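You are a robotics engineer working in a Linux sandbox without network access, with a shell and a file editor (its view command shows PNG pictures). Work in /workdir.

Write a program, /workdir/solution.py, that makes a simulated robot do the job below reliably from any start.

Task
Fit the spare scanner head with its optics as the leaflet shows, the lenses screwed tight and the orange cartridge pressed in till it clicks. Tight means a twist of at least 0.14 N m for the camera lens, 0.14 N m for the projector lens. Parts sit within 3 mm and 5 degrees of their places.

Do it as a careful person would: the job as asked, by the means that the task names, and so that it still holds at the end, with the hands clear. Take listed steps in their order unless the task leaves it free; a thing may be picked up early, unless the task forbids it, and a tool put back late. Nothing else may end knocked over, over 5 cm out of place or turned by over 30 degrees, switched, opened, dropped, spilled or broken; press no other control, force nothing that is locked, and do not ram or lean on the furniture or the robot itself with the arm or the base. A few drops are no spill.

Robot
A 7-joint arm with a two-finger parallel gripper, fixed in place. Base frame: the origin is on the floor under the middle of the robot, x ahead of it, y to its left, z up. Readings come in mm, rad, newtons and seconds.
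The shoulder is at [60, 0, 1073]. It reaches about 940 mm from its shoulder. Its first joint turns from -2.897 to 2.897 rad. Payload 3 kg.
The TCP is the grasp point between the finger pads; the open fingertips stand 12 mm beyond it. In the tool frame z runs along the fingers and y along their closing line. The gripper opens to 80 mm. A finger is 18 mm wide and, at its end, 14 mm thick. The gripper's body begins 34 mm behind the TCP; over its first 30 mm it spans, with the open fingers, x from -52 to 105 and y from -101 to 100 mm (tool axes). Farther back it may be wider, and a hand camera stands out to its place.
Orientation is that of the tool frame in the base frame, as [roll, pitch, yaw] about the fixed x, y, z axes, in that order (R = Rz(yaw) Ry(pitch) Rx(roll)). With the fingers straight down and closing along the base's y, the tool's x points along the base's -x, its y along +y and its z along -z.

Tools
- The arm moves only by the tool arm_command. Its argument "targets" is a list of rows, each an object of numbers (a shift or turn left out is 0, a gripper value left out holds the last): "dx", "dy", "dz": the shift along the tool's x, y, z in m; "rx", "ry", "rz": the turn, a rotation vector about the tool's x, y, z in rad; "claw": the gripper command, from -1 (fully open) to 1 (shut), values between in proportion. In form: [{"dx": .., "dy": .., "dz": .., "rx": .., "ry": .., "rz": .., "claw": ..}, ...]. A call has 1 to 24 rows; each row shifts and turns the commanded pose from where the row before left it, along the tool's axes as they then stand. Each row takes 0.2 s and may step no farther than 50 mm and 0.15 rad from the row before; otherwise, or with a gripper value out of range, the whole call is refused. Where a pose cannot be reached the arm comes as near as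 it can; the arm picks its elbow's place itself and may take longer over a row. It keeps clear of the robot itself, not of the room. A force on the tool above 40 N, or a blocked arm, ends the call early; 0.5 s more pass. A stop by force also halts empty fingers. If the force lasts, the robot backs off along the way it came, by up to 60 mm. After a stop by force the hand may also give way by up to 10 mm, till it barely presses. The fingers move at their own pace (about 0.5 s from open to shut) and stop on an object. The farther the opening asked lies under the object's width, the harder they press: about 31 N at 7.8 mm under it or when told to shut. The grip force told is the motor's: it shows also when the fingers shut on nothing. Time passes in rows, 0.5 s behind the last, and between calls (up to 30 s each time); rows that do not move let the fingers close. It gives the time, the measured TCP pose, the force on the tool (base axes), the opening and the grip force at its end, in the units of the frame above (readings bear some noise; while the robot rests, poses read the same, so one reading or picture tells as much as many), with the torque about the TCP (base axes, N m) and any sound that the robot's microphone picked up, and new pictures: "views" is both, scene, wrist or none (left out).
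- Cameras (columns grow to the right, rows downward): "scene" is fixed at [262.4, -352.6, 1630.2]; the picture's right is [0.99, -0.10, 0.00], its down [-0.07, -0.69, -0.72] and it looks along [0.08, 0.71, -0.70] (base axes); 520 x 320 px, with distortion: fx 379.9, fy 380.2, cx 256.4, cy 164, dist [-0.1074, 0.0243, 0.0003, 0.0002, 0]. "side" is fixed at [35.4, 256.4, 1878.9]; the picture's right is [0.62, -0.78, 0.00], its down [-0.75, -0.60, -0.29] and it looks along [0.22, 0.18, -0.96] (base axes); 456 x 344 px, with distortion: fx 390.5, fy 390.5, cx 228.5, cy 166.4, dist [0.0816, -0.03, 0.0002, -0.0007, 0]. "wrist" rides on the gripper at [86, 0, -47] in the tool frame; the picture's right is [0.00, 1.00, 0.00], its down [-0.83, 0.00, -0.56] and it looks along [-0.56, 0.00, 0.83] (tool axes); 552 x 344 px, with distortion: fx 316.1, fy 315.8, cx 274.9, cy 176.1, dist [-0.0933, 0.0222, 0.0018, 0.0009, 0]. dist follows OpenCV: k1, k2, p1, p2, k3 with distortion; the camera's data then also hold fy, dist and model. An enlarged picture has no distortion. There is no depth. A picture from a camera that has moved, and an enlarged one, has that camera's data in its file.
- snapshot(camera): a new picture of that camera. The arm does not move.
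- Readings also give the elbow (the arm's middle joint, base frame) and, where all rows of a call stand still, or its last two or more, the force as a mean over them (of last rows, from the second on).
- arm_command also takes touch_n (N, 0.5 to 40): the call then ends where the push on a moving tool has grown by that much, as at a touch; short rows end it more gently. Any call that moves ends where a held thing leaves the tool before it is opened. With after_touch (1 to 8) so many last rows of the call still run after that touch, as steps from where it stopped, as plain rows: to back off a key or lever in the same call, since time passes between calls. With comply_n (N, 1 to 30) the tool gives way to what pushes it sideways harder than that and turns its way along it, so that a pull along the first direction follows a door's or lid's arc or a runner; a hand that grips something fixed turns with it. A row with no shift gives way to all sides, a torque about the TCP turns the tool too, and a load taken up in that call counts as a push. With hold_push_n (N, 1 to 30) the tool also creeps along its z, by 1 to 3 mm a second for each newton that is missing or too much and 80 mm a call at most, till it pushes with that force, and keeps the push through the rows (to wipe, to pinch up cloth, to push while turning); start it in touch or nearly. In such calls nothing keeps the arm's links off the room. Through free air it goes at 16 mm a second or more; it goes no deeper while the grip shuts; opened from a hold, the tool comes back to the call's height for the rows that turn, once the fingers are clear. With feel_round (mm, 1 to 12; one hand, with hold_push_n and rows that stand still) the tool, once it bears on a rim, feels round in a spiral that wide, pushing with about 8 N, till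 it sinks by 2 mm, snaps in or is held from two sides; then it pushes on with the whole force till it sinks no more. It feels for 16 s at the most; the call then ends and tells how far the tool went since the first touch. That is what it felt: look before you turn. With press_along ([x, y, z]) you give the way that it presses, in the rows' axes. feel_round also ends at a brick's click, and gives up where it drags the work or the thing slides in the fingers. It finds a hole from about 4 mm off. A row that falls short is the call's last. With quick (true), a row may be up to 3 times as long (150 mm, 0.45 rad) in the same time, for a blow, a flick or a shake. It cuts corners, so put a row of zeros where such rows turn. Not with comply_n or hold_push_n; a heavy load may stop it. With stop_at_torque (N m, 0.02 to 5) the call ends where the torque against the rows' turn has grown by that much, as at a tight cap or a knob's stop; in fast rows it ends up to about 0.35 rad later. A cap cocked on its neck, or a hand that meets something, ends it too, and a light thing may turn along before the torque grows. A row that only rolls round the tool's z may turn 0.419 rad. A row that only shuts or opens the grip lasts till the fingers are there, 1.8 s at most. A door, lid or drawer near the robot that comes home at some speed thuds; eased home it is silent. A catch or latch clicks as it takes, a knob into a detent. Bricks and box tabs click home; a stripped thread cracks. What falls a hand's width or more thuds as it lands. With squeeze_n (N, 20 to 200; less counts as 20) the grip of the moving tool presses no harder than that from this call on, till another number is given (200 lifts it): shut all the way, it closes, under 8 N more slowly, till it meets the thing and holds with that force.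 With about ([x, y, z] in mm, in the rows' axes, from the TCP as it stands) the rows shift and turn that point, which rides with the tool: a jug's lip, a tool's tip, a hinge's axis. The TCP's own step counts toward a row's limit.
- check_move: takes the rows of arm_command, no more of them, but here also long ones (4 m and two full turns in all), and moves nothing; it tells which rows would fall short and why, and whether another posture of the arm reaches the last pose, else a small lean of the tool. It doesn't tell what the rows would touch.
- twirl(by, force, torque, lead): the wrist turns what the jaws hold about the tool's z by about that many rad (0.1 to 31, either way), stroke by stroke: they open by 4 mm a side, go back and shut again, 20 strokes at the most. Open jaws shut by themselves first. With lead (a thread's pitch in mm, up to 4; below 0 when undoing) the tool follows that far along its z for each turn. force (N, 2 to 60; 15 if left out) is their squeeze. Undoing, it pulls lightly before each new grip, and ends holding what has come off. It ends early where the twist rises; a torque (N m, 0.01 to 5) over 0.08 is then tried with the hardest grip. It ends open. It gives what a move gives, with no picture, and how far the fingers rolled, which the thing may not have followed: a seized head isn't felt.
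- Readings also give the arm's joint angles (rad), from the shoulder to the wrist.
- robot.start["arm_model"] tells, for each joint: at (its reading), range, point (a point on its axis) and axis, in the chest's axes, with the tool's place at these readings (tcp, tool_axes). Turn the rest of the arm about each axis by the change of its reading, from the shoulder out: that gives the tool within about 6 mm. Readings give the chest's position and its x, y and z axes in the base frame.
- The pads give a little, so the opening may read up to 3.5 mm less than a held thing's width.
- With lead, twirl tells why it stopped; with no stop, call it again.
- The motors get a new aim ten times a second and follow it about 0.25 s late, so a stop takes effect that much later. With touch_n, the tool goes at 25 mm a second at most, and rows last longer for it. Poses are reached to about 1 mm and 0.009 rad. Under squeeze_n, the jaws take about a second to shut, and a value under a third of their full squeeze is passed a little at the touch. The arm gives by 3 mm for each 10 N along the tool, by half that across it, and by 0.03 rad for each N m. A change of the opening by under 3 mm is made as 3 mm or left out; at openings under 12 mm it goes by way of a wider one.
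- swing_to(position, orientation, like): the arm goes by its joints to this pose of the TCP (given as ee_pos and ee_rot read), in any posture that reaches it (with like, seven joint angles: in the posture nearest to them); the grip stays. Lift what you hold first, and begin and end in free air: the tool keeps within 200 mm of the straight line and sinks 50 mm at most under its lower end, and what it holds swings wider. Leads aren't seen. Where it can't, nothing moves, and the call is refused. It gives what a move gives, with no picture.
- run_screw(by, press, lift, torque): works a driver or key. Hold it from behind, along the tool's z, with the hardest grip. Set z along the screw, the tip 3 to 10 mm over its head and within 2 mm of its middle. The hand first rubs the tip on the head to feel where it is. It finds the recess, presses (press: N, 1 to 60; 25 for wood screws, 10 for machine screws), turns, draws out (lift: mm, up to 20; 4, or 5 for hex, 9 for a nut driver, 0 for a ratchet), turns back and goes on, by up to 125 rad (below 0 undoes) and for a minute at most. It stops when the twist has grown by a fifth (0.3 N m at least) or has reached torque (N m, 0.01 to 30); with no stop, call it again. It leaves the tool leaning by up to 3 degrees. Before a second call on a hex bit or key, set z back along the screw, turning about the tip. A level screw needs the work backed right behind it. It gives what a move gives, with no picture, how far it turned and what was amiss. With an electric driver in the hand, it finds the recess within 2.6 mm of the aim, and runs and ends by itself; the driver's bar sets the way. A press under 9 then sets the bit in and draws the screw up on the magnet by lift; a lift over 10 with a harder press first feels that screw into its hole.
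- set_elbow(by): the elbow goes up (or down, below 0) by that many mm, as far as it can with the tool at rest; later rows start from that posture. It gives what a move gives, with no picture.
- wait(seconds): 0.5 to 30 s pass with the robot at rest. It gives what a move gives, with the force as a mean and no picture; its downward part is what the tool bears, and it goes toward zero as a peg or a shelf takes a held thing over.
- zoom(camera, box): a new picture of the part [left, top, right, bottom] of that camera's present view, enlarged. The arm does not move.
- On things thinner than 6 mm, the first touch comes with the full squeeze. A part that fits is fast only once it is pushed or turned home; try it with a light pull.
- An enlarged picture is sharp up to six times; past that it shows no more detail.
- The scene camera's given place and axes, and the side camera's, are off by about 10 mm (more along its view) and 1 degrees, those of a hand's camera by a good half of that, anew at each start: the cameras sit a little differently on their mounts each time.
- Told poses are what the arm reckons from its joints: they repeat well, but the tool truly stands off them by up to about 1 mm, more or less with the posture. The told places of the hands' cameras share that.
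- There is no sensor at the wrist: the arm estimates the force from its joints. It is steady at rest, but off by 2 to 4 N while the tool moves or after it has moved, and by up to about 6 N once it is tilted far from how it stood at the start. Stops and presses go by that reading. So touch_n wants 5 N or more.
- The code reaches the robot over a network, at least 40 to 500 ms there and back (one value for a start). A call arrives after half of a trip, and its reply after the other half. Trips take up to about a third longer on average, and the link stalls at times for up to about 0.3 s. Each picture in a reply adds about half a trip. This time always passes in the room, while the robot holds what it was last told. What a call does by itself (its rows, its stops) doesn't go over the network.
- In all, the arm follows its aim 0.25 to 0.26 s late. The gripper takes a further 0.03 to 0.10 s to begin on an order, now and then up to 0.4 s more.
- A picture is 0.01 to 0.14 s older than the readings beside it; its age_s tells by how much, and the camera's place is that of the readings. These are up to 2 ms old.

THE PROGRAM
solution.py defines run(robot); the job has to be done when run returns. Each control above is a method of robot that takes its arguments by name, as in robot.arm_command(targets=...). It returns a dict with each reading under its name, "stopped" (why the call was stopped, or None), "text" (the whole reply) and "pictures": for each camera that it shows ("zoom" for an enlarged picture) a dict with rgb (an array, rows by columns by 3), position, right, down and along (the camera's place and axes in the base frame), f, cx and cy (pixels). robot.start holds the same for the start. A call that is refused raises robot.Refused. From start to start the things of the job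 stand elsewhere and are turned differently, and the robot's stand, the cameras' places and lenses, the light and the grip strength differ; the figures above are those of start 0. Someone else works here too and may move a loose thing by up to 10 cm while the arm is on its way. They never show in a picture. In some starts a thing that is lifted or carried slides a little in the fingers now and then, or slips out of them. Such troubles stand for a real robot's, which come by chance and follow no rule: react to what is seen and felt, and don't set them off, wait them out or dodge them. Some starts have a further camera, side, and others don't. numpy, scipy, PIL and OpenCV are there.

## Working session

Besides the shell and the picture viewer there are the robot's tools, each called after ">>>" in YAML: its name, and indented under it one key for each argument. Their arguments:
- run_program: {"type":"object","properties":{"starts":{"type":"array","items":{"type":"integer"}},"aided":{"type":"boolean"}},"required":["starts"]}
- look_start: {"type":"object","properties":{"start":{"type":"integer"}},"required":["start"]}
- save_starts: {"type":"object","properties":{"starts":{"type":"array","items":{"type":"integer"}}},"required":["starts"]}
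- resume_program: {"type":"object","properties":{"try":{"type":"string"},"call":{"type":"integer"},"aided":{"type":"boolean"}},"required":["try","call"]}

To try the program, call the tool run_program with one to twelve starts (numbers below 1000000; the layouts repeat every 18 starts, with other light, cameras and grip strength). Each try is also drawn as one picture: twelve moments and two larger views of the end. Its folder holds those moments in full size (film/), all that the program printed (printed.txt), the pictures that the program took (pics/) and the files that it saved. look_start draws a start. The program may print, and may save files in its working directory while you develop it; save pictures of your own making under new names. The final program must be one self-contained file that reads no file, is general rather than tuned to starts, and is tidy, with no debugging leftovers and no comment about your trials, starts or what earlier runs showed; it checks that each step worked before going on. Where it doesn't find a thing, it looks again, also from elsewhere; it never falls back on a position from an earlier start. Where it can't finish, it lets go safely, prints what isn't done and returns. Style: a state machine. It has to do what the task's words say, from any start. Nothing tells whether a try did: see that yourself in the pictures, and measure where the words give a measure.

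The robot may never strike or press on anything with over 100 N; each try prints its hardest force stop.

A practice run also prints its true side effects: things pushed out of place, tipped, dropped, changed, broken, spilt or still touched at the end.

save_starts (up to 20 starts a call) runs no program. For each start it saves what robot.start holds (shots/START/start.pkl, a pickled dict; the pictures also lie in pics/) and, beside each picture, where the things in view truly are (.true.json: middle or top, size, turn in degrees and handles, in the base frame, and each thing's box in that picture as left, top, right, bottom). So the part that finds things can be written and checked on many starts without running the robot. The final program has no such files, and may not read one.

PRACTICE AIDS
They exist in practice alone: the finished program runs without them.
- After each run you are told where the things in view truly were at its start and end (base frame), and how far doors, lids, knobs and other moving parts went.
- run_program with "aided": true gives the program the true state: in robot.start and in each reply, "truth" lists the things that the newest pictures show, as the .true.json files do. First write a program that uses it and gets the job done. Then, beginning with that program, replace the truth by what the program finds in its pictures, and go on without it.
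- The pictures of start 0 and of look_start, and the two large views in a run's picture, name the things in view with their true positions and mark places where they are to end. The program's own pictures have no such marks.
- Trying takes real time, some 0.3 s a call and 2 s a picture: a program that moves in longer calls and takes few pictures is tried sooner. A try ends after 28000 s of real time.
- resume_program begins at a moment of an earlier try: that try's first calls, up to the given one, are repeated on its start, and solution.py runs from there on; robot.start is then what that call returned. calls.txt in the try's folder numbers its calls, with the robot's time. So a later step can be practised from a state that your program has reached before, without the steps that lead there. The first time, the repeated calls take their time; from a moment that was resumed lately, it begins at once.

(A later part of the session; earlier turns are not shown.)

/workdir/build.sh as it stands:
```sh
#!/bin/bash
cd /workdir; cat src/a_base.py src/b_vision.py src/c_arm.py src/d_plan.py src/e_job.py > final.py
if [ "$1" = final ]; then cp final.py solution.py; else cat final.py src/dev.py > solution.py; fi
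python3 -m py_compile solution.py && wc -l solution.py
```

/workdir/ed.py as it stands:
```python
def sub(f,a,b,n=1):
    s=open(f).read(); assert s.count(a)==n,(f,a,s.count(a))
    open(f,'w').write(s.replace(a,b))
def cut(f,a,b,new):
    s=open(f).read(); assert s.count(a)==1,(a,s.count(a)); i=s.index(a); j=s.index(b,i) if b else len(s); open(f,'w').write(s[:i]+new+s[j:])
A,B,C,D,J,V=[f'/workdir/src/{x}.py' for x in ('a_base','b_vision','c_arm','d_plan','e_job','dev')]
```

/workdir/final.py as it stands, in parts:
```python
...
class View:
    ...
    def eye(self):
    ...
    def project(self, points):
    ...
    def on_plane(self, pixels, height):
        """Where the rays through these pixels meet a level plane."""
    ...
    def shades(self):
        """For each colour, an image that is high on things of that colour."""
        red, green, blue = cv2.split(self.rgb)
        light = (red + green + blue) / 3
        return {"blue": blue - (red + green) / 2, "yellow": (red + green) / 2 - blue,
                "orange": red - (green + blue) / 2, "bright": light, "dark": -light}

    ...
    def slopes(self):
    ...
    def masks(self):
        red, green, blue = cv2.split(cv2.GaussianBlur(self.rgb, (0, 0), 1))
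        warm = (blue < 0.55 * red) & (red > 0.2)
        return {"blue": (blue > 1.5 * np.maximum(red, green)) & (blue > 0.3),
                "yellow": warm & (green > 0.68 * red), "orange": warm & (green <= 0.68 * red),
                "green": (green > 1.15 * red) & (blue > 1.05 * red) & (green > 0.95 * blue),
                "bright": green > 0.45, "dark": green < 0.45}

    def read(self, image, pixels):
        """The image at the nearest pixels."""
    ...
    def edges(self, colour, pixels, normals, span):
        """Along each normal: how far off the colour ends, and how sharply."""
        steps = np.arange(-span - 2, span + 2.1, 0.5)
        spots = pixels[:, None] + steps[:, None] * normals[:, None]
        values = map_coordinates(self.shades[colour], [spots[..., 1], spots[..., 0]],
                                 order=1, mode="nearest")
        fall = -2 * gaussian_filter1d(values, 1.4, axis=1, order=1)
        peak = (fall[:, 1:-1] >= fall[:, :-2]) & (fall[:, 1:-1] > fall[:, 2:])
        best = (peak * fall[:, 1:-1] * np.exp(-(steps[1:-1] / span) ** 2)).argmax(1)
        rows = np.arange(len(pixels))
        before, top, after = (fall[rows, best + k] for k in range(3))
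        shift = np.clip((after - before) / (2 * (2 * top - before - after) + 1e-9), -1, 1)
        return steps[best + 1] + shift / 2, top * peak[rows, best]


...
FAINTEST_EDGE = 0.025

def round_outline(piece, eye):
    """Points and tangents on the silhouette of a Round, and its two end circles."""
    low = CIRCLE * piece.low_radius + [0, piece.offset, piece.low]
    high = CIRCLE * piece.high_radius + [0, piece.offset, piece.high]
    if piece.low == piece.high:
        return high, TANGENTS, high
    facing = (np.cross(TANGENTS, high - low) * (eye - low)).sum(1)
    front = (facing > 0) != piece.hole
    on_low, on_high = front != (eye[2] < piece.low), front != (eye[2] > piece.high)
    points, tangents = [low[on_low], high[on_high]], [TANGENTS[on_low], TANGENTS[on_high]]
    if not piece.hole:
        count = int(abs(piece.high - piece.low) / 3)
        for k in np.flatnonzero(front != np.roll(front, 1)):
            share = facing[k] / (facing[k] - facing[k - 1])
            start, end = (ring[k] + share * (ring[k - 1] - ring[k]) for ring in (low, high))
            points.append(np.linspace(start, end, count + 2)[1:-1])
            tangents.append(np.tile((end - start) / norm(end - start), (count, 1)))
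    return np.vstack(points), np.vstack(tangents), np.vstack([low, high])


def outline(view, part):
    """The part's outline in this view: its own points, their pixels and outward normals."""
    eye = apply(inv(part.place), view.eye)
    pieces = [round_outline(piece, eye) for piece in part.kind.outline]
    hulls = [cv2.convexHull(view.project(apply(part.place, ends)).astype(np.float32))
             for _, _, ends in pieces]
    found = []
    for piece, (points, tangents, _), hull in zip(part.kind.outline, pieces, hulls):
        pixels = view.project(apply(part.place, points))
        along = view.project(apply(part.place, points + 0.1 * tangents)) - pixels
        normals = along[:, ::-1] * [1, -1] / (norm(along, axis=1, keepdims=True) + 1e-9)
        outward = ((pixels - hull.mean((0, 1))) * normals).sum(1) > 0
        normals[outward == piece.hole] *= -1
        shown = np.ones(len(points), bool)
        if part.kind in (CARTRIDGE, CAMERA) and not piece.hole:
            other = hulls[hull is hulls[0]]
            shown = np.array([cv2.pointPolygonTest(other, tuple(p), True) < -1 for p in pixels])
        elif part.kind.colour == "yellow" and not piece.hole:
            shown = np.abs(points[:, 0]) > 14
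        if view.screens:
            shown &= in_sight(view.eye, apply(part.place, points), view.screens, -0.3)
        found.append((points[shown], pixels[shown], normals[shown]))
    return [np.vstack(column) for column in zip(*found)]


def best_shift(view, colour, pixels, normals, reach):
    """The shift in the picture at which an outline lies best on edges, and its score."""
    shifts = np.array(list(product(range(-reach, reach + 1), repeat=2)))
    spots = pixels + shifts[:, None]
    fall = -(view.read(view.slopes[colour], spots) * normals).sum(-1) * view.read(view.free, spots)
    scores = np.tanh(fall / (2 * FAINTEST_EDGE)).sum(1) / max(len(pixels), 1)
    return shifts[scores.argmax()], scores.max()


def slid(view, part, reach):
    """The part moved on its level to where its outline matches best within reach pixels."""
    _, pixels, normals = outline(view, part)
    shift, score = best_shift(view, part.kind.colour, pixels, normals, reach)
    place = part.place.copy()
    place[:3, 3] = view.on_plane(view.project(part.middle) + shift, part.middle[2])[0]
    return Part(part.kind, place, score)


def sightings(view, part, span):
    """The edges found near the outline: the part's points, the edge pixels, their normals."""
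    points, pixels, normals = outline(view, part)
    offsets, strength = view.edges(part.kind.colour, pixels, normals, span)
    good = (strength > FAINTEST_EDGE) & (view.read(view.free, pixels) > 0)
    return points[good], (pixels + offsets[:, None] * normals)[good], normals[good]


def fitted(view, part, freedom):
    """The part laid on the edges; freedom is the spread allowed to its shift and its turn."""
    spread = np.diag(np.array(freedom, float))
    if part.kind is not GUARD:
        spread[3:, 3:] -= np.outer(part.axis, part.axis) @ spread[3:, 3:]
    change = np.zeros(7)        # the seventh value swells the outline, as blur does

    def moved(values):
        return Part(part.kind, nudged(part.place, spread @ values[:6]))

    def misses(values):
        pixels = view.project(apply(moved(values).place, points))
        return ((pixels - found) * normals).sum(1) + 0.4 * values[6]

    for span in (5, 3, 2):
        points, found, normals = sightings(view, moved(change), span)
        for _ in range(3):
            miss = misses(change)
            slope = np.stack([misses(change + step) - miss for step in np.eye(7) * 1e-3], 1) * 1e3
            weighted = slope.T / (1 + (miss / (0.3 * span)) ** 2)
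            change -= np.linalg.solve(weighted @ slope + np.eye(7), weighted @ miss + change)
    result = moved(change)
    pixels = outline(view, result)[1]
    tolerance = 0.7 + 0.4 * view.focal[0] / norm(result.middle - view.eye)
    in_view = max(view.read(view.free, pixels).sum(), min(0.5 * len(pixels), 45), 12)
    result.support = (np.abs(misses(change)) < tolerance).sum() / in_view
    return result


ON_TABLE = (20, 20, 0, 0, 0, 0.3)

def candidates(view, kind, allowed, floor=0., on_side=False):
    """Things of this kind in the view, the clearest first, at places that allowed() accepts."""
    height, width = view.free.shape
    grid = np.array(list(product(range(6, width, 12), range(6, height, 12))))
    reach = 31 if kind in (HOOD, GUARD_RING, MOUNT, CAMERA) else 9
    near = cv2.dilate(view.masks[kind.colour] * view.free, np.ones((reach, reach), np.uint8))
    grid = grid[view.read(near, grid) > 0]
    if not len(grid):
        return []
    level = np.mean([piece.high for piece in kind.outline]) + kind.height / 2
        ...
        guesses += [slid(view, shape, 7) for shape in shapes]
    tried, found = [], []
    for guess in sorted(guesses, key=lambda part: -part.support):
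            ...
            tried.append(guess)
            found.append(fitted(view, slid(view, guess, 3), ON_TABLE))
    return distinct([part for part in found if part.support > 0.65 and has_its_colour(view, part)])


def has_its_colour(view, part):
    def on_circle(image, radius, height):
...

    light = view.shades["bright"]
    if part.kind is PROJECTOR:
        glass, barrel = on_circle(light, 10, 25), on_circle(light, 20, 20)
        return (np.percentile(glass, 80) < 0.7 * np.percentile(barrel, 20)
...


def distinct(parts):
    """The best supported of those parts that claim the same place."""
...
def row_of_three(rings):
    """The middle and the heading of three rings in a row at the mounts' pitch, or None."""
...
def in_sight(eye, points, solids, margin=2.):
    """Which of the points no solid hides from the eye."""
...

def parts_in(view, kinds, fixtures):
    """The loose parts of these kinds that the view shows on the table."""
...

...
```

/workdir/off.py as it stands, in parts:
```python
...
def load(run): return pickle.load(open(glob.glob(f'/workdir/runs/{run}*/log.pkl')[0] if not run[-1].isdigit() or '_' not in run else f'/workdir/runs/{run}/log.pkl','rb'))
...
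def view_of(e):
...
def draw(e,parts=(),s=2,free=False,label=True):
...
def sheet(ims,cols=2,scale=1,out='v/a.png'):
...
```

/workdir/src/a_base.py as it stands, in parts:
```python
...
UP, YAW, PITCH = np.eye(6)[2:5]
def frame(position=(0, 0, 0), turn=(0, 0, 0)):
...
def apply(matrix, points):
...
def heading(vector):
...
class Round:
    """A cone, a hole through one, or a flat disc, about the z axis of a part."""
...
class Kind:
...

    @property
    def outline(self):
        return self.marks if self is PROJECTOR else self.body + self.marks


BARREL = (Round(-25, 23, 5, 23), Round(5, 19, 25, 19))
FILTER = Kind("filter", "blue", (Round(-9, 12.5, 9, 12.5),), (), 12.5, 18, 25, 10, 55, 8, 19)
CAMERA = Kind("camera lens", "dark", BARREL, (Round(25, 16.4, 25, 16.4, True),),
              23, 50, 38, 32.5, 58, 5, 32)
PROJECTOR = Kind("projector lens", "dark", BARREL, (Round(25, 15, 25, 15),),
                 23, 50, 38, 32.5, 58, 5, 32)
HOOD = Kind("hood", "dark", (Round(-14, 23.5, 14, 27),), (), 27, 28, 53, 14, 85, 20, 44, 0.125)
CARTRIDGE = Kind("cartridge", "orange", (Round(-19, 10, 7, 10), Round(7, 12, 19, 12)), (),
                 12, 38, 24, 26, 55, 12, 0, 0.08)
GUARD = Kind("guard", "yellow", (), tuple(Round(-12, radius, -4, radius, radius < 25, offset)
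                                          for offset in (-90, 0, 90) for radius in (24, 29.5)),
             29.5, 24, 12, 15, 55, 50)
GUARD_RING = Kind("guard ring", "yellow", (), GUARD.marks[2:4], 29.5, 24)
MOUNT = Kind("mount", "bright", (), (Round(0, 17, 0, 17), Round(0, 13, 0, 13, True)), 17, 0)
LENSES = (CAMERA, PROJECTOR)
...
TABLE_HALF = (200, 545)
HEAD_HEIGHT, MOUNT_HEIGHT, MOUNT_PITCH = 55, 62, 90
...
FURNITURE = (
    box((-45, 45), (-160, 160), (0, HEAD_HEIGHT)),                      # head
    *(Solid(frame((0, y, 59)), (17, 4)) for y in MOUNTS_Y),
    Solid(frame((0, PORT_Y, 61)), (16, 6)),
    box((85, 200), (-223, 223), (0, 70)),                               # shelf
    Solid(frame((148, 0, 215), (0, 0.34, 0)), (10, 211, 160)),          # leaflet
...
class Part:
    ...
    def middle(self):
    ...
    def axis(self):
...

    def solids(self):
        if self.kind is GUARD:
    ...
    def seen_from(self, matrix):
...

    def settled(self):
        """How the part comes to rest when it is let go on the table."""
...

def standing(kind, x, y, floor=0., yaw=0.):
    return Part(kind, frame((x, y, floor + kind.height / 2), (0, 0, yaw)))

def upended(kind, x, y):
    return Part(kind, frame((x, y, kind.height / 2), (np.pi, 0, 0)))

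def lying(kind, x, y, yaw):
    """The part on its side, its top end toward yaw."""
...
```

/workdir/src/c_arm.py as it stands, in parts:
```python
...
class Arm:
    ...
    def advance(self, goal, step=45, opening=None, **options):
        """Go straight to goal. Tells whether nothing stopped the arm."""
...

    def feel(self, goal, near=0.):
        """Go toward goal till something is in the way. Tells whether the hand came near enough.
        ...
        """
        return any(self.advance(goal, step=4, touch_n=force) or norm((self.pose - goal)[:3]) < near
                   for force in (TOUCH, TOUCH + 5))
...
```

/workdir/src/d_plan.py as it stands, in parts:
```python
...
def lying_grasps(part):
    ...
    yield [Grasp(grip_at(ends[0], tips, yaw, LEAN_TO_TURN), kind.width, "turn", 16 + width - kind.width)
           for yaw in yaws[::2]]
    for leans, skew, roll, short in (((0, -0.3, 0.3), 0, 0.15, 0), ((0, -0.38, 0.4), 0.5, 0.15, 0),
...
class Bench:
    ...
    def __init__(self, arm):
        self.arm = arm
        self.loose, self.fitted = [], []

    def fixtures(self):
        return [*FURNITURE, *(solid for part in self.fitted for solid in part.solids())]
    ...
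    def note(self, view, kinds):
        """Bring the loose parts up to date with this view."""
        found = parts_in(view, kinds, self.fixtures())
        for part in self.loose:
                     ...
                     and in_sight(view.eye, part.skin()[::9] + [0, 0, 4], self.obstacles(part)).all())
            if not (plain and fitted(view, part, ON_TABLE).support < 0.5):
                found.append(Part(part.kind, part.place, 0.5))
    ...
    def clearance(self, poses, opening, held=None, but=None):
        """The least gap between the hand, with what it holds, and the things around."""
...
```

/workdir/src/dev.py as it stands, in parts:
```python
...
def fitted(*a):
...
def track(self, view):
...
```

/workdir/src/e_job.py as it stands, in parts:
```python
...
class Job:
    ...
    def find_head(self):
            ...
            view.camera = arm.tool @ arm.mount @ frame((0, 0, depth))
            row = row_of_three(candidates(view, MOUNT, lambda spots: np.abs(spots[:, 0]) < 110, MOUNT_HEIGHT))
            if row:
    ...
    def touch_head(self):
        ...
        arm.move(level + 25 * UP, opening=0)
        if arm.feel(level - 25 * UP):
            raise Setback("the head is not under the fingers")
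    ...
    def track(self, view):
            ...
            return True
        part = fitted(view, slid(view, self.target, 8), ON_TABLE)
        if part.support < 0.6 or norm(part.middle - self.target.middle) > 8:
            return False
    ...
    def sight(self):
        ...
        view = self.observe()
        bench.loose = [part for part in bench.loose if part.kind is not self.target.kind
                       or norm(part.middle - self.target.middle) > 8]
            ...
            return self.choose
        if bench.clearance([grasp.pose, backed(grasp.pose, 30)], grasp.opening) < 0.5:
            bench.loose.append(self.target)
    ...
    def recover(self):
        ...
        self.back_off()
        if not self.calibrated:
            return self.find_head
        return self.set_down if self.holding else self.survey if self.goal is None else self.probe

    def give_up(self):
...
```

View /workdir/v/a.png

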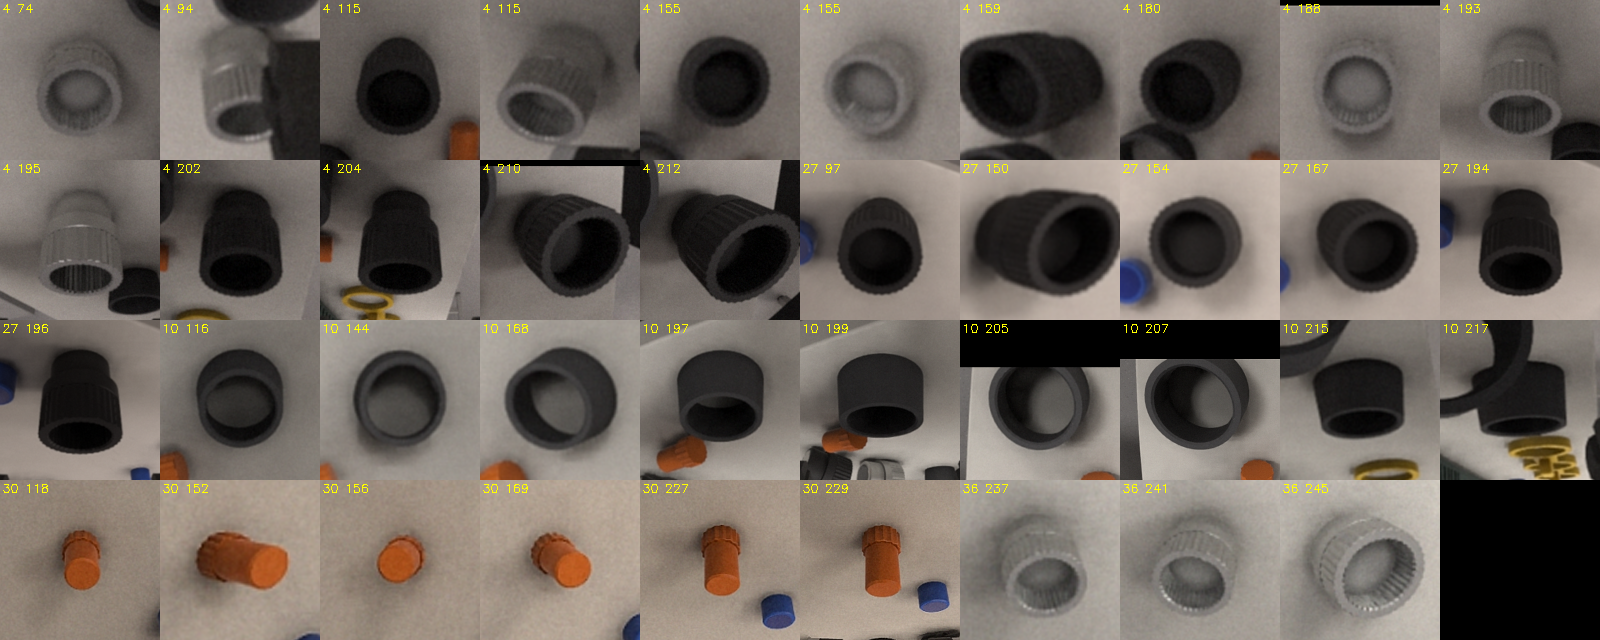

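```bash
cd /workdir && cat > e12.py <<'EOF'
from ed import *
sub(A,'''
    @property
    def outline(self):
        return self.marks if self is PROJECTOR else self.body + self.marks
''','')
sub(A,'''PROJECTOR = Kind("projector lens", "dark", BARREL, (Round(25, 15, 25, 15),),''','''PROJECTOR = Kind("projector lens", "grey", BARREL, (Round(25, 15, 25, 15), Round(-25, 17.3, -25, 17.3)),''')
sub(A,'''    def solids(self):''','''    @property
    def looks(self):
        """The colour and the Rounds to find it by. Silver hardly shows, so dark glass serves if it can."""
        if self.kind is PROJECTOR and self.upright:
            return "dark", self.kind.marks[:1]
        return self.kind.colour, self.kind.body + self.kind.marks

    def solids(self):''')
sub(B,'''"orange": red - (green + blue) / 2, "bright": light, "dark": -light}''','''"orange": red - (green + blue) / 2, "bright": light, "grey": light, "dark": -light}''')
sub(B,'''                "bright": green > 0.45, "dark": green < 0.45}''','''                "grey": norm(self.slopes["grey"], axis=-1) > FAINTEST_EDGE,
                "bright": green > 0.45, "dark": green < 0.45}''')
sub(B,'''        fall = -2 * gaussian_filter1d(values, 1.4, axis=1, order=1)
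''','''        fall = contrast(colour, -2 * gaussian_filter1d(values, 1.4, axis=1, order=1))
''')
sub(B,'''def round_outline(piece, eye):''','''def contrast(colour, fall):
    """A grey thing may be lighter or darker than what lies behind it."""
    return np.abs(fall) if colour == "grey" else fall


def round_outline(piece, eye):''')
cut(B,'''    pieces = [round_outline(piece, eye) for piece in part.kind.outline]''','''        pixels = view.project(apply(part.place, points))
        along''','''    rounds = [piece for piece in part.looks[1]
              if piece.low != piece.high or (eye[2] - piece.low) * piece.low >= 0]
    pieces = [round_outline(piece, eye) for piece in rounds]
    hulls = [cv2.convexHull(view.project(apply(part.place, ends)).astype(np.float32))
             for _, _, ends in pieces]
    found = [(np.empty((0, 3)), np.empty((0, 2)), np.empty((0, 2)))]
    for piece, (points, tangents, _), hull in zip(rounds, pieces, hulls):
''')
sub(B,'''        if part.kind in (CARTRIDGE, CAMERA) and not piece.hole:''','''        if piece in part.kind.body and len(part.kind.body) == 2:''')
sub(B,'''    scores = np.tanh(fall / (2 * FAINTEST_EDGE))''','''    scores = np.tanh(contrast(colour, fall) / (2 * FAINTEST_EDGE))''')
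sub(B,'best_shift(view, part.kind.colour, pixels','best_shift(view, part.looks[0], pixels')
sub(B,'view.edges(part.kind.colour, pixels','view.edges(part.looks[0], pixels')
sub(B,'''def fitted(view, part, freedom):
    """The part laid on the edges; freedom is the spread allowed to its shift and its turn."""
    spread = np.diag(np.array(freedom, float))
''','''def fitted(view, part):
    """The part shifted and turned on the table till it lies on the edges. A lying lens may nod."""
    nod = 0.1 * (part.on_side and part.kind in LENSES)
    spread = np.diag([20., 20, 0, nod, nod, 0.3])
''')
cut(B,'''ON_TABLE = (20''','''    tried, found = [], []''','''def candidates(view, shapes, allowed):
    """Places that allowed() accepts where the view shows one of these shapes, the clearest first."""
    colour, rounds = shapes[0].looks
    height, width = view.free.shape
    grid = np.array(list(product(range(6, width, 12), range(6, height, 12))))
    reach = 31 if rounds[0].low_radius > 16 else 9
    near = cv2.dilate(view.masks[colour] * view.free, np.ones((reach, reach), np.uint8))
    grid = grid[view.read(near, grid) > 0]
    if not len(grid):
        return []
    spots = view.on_plane(grid, apply(shapes[0].place, [0, 0, np.mean([piece.high for piece in rounds])])[2])
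    guesses = [slid(view, shape.seen_from(frame((x, y, 0))), 7)
               for x, y, _ in spots[allowed(spots)] for shape in shapes]
''')
sub(B,'fitted(view, slid(view, guess, 3), ON_TABLE)','fitted(view, slid(view, guess, 3))')
sub(B,'''    if part.kind is PROJECTOR:
''','''    if part.kind is PROJECTOR and not part.upright:
        return np.median(on_circle(light, 20, -10)) > 0.3
    if part.kind is PROJECTOR:
''')
cut(B,'''def parts_in(view''',None,'''def parts_in(view, kinds, fixtures, upset=()):
    """The loose parts of these kinds that the view shows; those of the upset kinds in any position."""
    def open_table(points):
        return (np.abs(points[:, :2]) < TABLE_HALF).all(1) & in_sight(view.eye, points, fixtures)

    found = []
    for kind in kinds:
        if kind is GUARD:
            row = row_of_three(candidates(view, [standing(GUARD_RING)], open_table))
            if row:
                found.append(fitted(view, standing(GUARD, *row[0][:2], yaw=row[1] % np.pi - np.pi / 2)))
            continue
        found += candidates(view, [standing(kind)], open_table)
        if kind in upset or kind is CARTRIDGE:
            yaws = np.linspace(0, 2 * np.pi, 12 if kind.radius < 15 else 20, endpoint=False)
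            found += candidates(view, [lying(kind, yaw=yaw) for yaw in yaws], open_table)
        if kind in upset and kind is not FILTER:
            found += candidates(view, [upended(kind)], open_table)
    return distinct([part for part in found if part.support > 0.65 and open_table(part.middle[None])[0]])
''')
sub(A,'def standing(kind, x, y, floor=0., yaw=0.):','def standing(kind, x=0., y=0., floor=0., yaw=0.):')
sub(A,'def upended(kind, x, y):','def upended(kind, x=0., y=0.):')
sub(A,'def lying(kind, x, y, yaw):','def lying(kind, x=0., y=0., yaw=0.):')
sub(D,'fitted(view, part, ON_TABLE)','fitted(view, part)')
sub(D,'parts_in(view, kinds, self.fixtures())','parts_in(view, kinds, self.fixtures(), self.upset)')
sub(D,'''        self.loose, self.fitted = [], []
''','''        self.loose, self.fitted = [], []
        self.upset = set()      # the kinds of which a part may have fallen over
''')
sub(J,'fitted(view, slid(view, self.target, 8), ON_TABLE)','fitted(view, slid(view, self.target, 8))')
sub(J,'''candidates(view, MOUNT, lambda spots: np.abs(spots[:, 0]) < 110, MOUNT_HEIGHT))''','''candidates(view, [standing(MOUNT, floor=MOUNT_HEIGHT)],
                                          lambda spots: np.abs(spots[:, 0]) < 110))''')
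sub(J,'''        if not self.calibrated:
            return self.find_head
''','''        if not self.calibrated:
            return self.find_head
        self.bench.upset |= {self.kind, self.target.kind if self.target else self.kind}
''')
sub(C,'def feel(self, goal, near=0.):','def feel(self, goal, near=0., step=4):')
sub(C,'self.advance(goal, step=4, touch_n=force)','self.advance(goal, step, touch_n=force)')
sub(J,'if arm.feel(level - 25 * UP):','if arm.feel(level - 25 * UP, step=1.5):')
EOF
python3 e12.py && ./build.sh && cat > t21.py <<'EOF'
from off import *
NAME={'blue filter':FILTER,'lens hood':HOOD,'yellow lens guard':GUARD,'camera lens':CAMERA,'projector lens':PROJECTOR,'drying cartridge':CARTRIDGE}
ALL=list(NAME.values())
def cls(p): return 'up' if p.upright else 'side' if p.on_side else 'inv'
def tcls(t): return 'up' if t['tilt']<45 or (t['tilt']>135 and 'filter' in t['name']) else 'side' if t['tilt']<135 else 'inv'
for run in sys.argv[1:]:
    for e in load(run):
        if e['state'] in('find_head','calibrate') or e['n']<50: continue
        v=view_of(e); t0=time.time(); ps=parts_in(v,ALL,FURNITURE,ALL); out=[]
        T=[(t,apply(inv(e['bench']),t['centre'])) for t in e['reply']['truth'] if t['name'] in NAME]
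        used=set()
        for p in ps:
            i=int(np.argmin([norm((c-p.middle)[:2]) for t,c in T])) if T else None
            if i is None: out.append(f'FALSE {p.kind.name} {cls(p)} {p.middle.round()} {p.support:.2f}'); continue
            t,c=T[i]; d=norm((c-p.middle)[:2])
            if d>15: out.append(f'FALSE {p.kind.name} {cls(p)} {p.middle.round()} {p.support:.2f}'); continue
            used.add(i)
            if NAME[t['name']] is not p.kind or tcls(t)!=cls(p): out.append(f"WRONG {t['name']} {tcls(t)} as {p.kind.name} {cls(p)} {p.support:.2f}")
            elif cls(p)!='up': out.append(f"ok {p.kind.name[:4]} {cls(p)} {p.support:.2f} d{d:.1f}"+(f' y{np.degrees(heading(p.axis)):.0f} t{np.degrees(np.arccos(p.axis[2])):.0f}/{t["tilt"]}' if p.on_side else ''))
        for i,(t,c) in enumerate(T):
            q=v.project(c)
            if i not in used and tcls(t)!='up' and 30<q[0]<520 and 30<q[1]<290 and norm(c-v.eye)<420: out.append(f"MISS {t['name']} {tcls(t)} at {norm(c-v.eye):.0f}")
        print(run[4:],e['n'],f'{time.time()-t0:.0f}s','; '.join(out),flush=True)
EOF
(timeout 560 python3 t21.py 023_start12 024_start10 > p1.txt 2>&1 & timeout 560 python3 t21.py 024_start4 024_start30 > p2.txt 2>&1; wait; cat p1.txt p2.txt)
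```

```text
1499 solution.py
start12 55 28s ok came side 1.00 d0.4 y-74 t89/90; WRONG lens hood up as hood side 0.90
start12 76 24s FALSE projector lens side [-182. -380.   23.] 0.77; ok proj side 0.69 d0.9 y-92 t89/90
start12 95 30s ok hood side 1.00 d0.6 y-74 t83/84; ok cart side 1.00 d0.5 y-70 t85/85; FALSE projector lens side [-128.   59.   23.] 0.78
start12 114 29s ok filt side 0.79 d0.8 y-34 t90/90
start12 120 43s ok came side 1.00 d0.3 y-74 t91/90; ok proj side 0.90 d0.3 y-92 t92/90; FALSE projector lens side [-61. -58.  23.] 0.68
start12 124 41s FALSE projector lens side [ 33. 340.  23.] 1.32; ok hood side 0.97 d0.2 y-75 t83/84; ok cart side 0.97 d0.3 y-70 t85/85; FALSE projector lens side [-121.  -76.   23.] 0.91; FALSE projector lens side [157. 293.  23.] 0.82; FALSE hood side [-111. -283.   25.] 0.69; FALSE projector lens inv [-125.   78.   25.] 0.67
start12 128 43s ok hood side 1.00 d0.6 y-74 t83/84; FALSE projector lens side [-174.  286.   23.] 0.88; FALSE projector lens side [ 62. 176.  23.] 0.74; ok filt side 0.69 d1.3 y-127 t90/90
start12 132 28s ok filt side 1.00 d0.6 y-33 t90/90
start12 136 34s ok filt side 0.90 d1.0 y-34 t90/90; FALSE projector lens side [-74.   5.  23.] 0.86; FALSE projector lens side [  78. -274.   23.] 0.83; FALSE projector lens side [-73. 111.  23.] 0.66
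start12 140 45s ok hood side 1.00 d0.3 y-74 t83/84; ok cart side 0.94 d0.2 y-70 t85/85; ok filt side 0.90 d0.9 y145 t90/90; FALSE projector lens side [-177.  289.   23.] 0.83; FALSE projector lens side [-177.  201.   23.] 0.82
start12 144 46s ok came side 1.00 d0.2 y-73 t95/90; ok cart side 1.00 d0.6 y-70 t85/85; ok proj side 0.86 d2.0 y-93 t89/90; FALSE projector lens side [-124.  -99.   23.] 0.74; WRONG lens hood up as projector lens side 0.74; FALSE projector lens side [-125.   67.   23.] 0.67
start12 148 34s 
start12 152 32s 
start12 159 58s FALSE projector lens side [  69. -164.   23.] 1.61; FALSE projector lens side [-95. 150.  23.] 1.19; FALSE projector lens side [-166.  286.   23.] 1.09; ok cart side 1.00 d0.4 y-69 t85/85; FALSE projector lens side [-151.  232.   23.] 0.95; FALSE projector lens side [-74. -75.  23.] 0.88; FALSE filter side [-152.  347.   12.] 0.81; ok proj side 0.81 d0.9 y-92 t90/90; ok came side 0.79 d1.1 y-74 t93/90; FALSE projector lens side [-174. -350.   23.] 0.74; FALSE projector lens side [-110. -123.   23.] 0.70; FALSE projector lens side [-148.  -36.   23.] 0.67
start4 56 25s MISS projector lens side at 217
start4 74 34s ok proj inv 0.75 d0.9
start4 94 42s ok came side 1.00 d0.6 y-91 t88/90; FALSE projector lens side [-170. -447.   23.] 0.90; ok proj inv 0.86 d1.3; ok cart side 0.85 d0.3 y-15 t86/85; FALSE projector lens side [ -31. -406.   23.] 0.82; FALSE projector lens side [-170. -397.   23.] 0.79; WRONG lens hood up as hood side 0.73
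start4 115 44s FALSE projector lens side [-49. -40.  23.] 1.27; FALSE projector lens side [ 133. -246.   23.] 1.22; ok came inv 1.00 d1.2; ok cart side 0.99 d1.3 y-15 t86/85; ok proj inv 0.77 d0.5; FALSE projector lens side [  81. -246.   23.] 0.67
start4 155 47s ok came inv 0.98 d1.6; ok cart side 0.96 d1.0 y-16 t86/85; FALSE projector lens side [ 192. -252.   23.] 0.87; ok proj inv 0.80 d1.3
start4 159 49s FALSE projector lens side [-194. -242.   23.] 1.10; ok came inv 1.00 d0.8; ok cart side 0.93 d0.7 y-15 t86/85; FALSE projector lens side [-111.  -89.   23.] 0.81; FALSE projector lens side [ 74. 243.  23.] 0.78; FALSE projector lens side [ -99. -236.   23.] 0.78; FALSE projector lens side [  73. -244.   23.] 0.72; WRONG lens hood up as hood side 0.71; FALSE projector lens side [ -61. -176.   23.] 0.70; FALSE projector lens side [148. 276.  23.] 0.70; FALSE projector lens side [-65. 172.  23.] 0.69; FALSE projector lens side [-84. -39.  23.] 0.66; WRONG camera lens up as hood side 0.66
start4 163 40s FALSE projector lens side [113. 239.  23.] 0.86; WRONG camera lens up as camera lens inv 0.81
start4 168 25s 
start4 172 33s FALSE projector lens side [  65. -235.   23.] 0.94; FALSE projector lens side [-148.   28.   23.] 0.92; WRONG camera lens up as camera lens inv 0.87; FALSE projector lens side [  83. -282.   23.] 0.67; WRONG lens hood up as hood side 0.66
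start4 176 36s FALSE projector lens side [ 52. 188.  23.] 0.80; FALSE projector lens side [ 80. 246.  23.] 0.68; FALSE projector lens side [ -67. -165.   23.] 0.67
start4 180 44s FALSE projector lens side [  82. -250.   23.] 1.40; FALSE projector lens side [-66. 170.  23.] 1.23; ok cart side 1.00 d1.1 y-15 t86/85; ok came inv 0.92 d1.0; FALSE projector lens side [ -26. -420.   23.] 0.89; FALSE projector lens side [-179. -195.   23.] 0.86; FALSE projector lens side [  31. -188.   23.] 0.83; ok proj inv 0.81 d0.9
start4 184 43s FALSE projector lens side [ 63. 232.  23.] 0.97; ok cart side 0.96 d1.0 y-16 t86/85; FALSE projector lens side [  63. -173.   23.] 0.71; FALSE projector lens side [ 75. 264.  23.] 0.66
start4 188 38s ok cart side 0.97 d1.5 y-16 t86/85; WRONG lens hood up as camera lens inv 0.81; FALSE projector lens side [ 126. -228.   23.] 0.76; MISS projector lens inv at 270
start4 193 38s MISS projector lens inv at 192
```

```bash
cd /workdir && cat > e13.py <<'EOF'
from ed import *
sub(B,'''        warm = (blue < 0.55 * red) & (red > 0.2)
''','''        warm = (blue < 0.55 * red) & (red > 0.2)
        pale = (np.ptp([red, green, blue], axis=0) < 0.15 * green) & (green > 0.25)
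        pale = cv2.erode(pale.astype(np.uint8), np.ones((9, 9), np.uint8)) > 0
''')
sub(B,'''"grey": norm(self.slopes["grey"], axis=-1) > FAINTEST_EDGE,''','''"pale": pale, "grey": pale & (norm(self.slopes["grey"], axis=-1) > FAINTEST_EDGE / 2),''')
sub(B,'''        points, found, normals = sightings(view, moved(change), span)
''','''        pixels = outline(view, moved(change))[1]
        points, found, normals = sightings(view, moved(change), span)
''')
sub(B,'''    pixels = outline(view, result)[1]
    tolerance''','''    tolerance''')
sub(B,'''        return np.median(on_circle(light, 20, -10)) > 0.3
''','''        return np.mean([on_circle(view.masks["pale"], 21, height) for height in (-22, -10, 2)]) > 0.9
''')
sub(B,'''    reach = 31 if rounds[0].low_radius > 16 else 9
''','''    reach = 41 if colour == "grey" else 31 if rounds[0].low_radius > 16 else 9
''')
cut(B,'''        found += candidates(view, [standing(kind)], open_table)''','''    return distinct([part for part in found if part.support > 0.65 and open''','''        found += candidates(view, [standing(kind)], open_table)
        if kind is CARTRIDGE:
            found += candidates(view, on_every_side(kind), open_table)
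        if kind in upset:
            fallen = [on_every_side(kind)] * (kind is not CARTRIDGE) + [[upended(kind)]] * (kind is not FILTER)
            found += [Part(kind, part.place, part.support - 0.05)
                      for shapes in fallen for part in candidates(view, shapes, close_by)
                      if view.read(view.free, outline(view, part)[1]).mean() > 0.95]
''')
sub(B,'''    found = []
    for kind in kinds:''','''    def close_by(points):
        return open_table(points) & (norm(points - view.eye, axis=1) < 420)

    found = []
    for kind in kinds:''')
sub(B,'''def parts_in(view''','''def on_every_side(kind):
    count = 12 if kind.radius < 15 else 20
    return [lying(kind, yaw=2 * np.pi * k / count) for k in range(count)]


def parts_in(view''')
sub(A,'''    def settled(self):''','''    def matches(self, other):
        """Whether the other is this very part, but for errors of measuring. A filter's ends are alike."""
        along = self.axis @ other.axis
        return (other.kind is self.kind and norm(self.middle - other.middle) < 8
                and (abs(along) if self.kind is FILTER else along) > 0.7)

    def settled(self):''')
cut(J,'''        bench.loose = [part for part in bench.loose if part.kind is not self.target.kind''','''        if bench.clearance([grasp.pose, backed''','''        if not any(map(self.target.matches, bench.loose)):
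            return self.choose
        bench.loose = [part for part in bench.loose if not self.target.matches(part)]
        if not self.track(view):
            return self.choose
''')
sub(J,'''part.support < 0.6 or norm(part.middle - self.target.middle) > 8:''','''part.support < 0.6 or not part.matches(self.target):''')
sub(D,'''           for yaw in yaws[::2]]''','''           for yaw in yaws[::2]]''')
EOF
python3 e13.py && ./build.sh && sed -i "s/e\['n'\]<50/e['n']<110/" t21.py && (timeout 570 python3 t21.py 023_start12 024_start10 > p1.txt 2>&1 & timeout 570 python3 t21.py 024_start4 024_start30 > p2.txt 2>&1; wait; cat p1.txt p2.txt)
```

```text
1518 solution.py
start12 114 29s ok filt side 0.74 d0.8 y-34 t90/90
start12 120 45s ok came side 0.95 d0.3 y-74 t91/90; ok proj side 0.85 d0.3 y-92 t92/90
start12 124 37s ok cart side 0.97 d0.3 y-70 t85/85
start12 128 41s ok hood side 0.95 d0.6 y-74 t83/84; MISS blue filter side at 376
start12 132 29s ok filt side 0.95 d0.6 y-33 t90/90
start12 136 38s ok filt side 0.85 d1.0 y-34 t90/90
start12 140 43s ok hood side 0.95 d0.3 y-74 t83/84; ok cart side 0.94 d0.2 y-70 t85/85; WRONG blue filter side as filter up 0.75
start12 144 48s ok cart side 1.00 d0.6 y-70 t85/85; ok came side 0.95 d0.2 y-73 t95/90
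start12 148 41s 
start12 152 39s 
start12 159 55s ok cart side 1.00 d0.4 y-69 t85/85; ok came side 0.74 d1.1 y-74 t93/90; MISS projector lens side at 138
start12 161 58s ok cart side 0.97 d8.1 y-93 t85/85; ok came side 0.78 d2.4 y-74 t93/90; MISS projector lens side at 96
start12 167 48s ok cart side 1.00 d3.6 y-76 t86/85; ok proj side 0.86 d0.3 y-93 t91/90; MISS camera lens side at 255
start4 115 56s ok cart side 0.99 d1.3 y-15 t86/85; ok came inv 0.95 d1.2; MISS projector lens inv at 310
start4 155 49s ok cart side 0.96 d1.0 y-16 t86/85; ok came inv 0.93 d1.6; ok proj inv 0.75 d1.3
start4 159 41s ok cart side 0.93 d0.7 y-15 t86/85; MISS camera lens inv at 398
start4 163 36s WRONG camera lens up as camera lens inv 0.76
start4 168 29s 
start4 172 39s WRONG camera lens up as hood up 0.76
start4 176 38s 
start4 180 42s ok cart side 1.00 d1.1 y-15 t86/85; ok came inv 0.87 d1.0
start4 184 52s ok cart side 0.96 d1.0 y-16 t86/85
start4 188 46s ok cart side 0.97 d1.5 y-16 t86/85; MISS projector lens inv at 270
start4 193 48s MISS projector lens inv at 192
start4 195 49s MISS projector lens inv at 149
```

```bash
cd /workdir && cat > t22.py <<'EOF'
from off import *
NAME={'blue filter':FILTER,'lens hood':HOOD,'yellow lens guard':GUARD,'camera lens':CAMERA,'projector lens':PROJECTOR,'drying cartridge':CARTRIDGE}
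ims=[]
for run,ns in (('024_start4',(163,172,188,193,115)),('023_start12',(159,))):
    for e in load(run):
        if e['n'] in ns:
            v=view_of(e); ps=[]
            for t in e['reply']['truth']:
                if 'lens' in t['name'] and 'guard' not in t['name'] and 'hood' not in t['name']:
                    k=NAME[t['name']]; c=apply(inv(e['bench']),t['centre'])
                    p=standing(k,*c[:2]) if t['tilt']<45 else upended(k,*c[:2]) if t['tilt']>135 else lying(k,*c[:2],np.radians(-92 if k is PROJECTOR else -74))
                    p=fitted(v,p); ps.append(p); print(e['n'],k.name,t['tilt'],round(p.support,2),has_its_colour(v,p),round(norm(c-v.eye)))
            ims.append(draw(e,ps,s=1.5))
sheet(ims,2)
EOF
python3 t22.py
```

```text
115 camera lens 180 1.0 True 223
115 projector lens 180 0.77 True 310
115 camera lens 0 0.0 False 602
163 camera lens 180 0.0 False 627
163 projector lens 180 0.0 False 771
163 camera lens 0 1.0 False 340
172 camera lens 180 0.0 False 596
172 projector lens 180 0.0 False 739
172 camera lens 0 1.0 False 269
188 camera lens 180 0.0 True 295
188 projector lens 180 0.57 True 270
188 camera lens 0 0.0 False 752
193 camera lens 180 0.0 False 172
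193 projector lens 180 0.61 True 192
193 camera lens 0 0.0 False 687
159 camera lens 90 0.78 True 182
159 projector lens 90 0.83 True 138
159 camera lens 0 0.62 True 791
```

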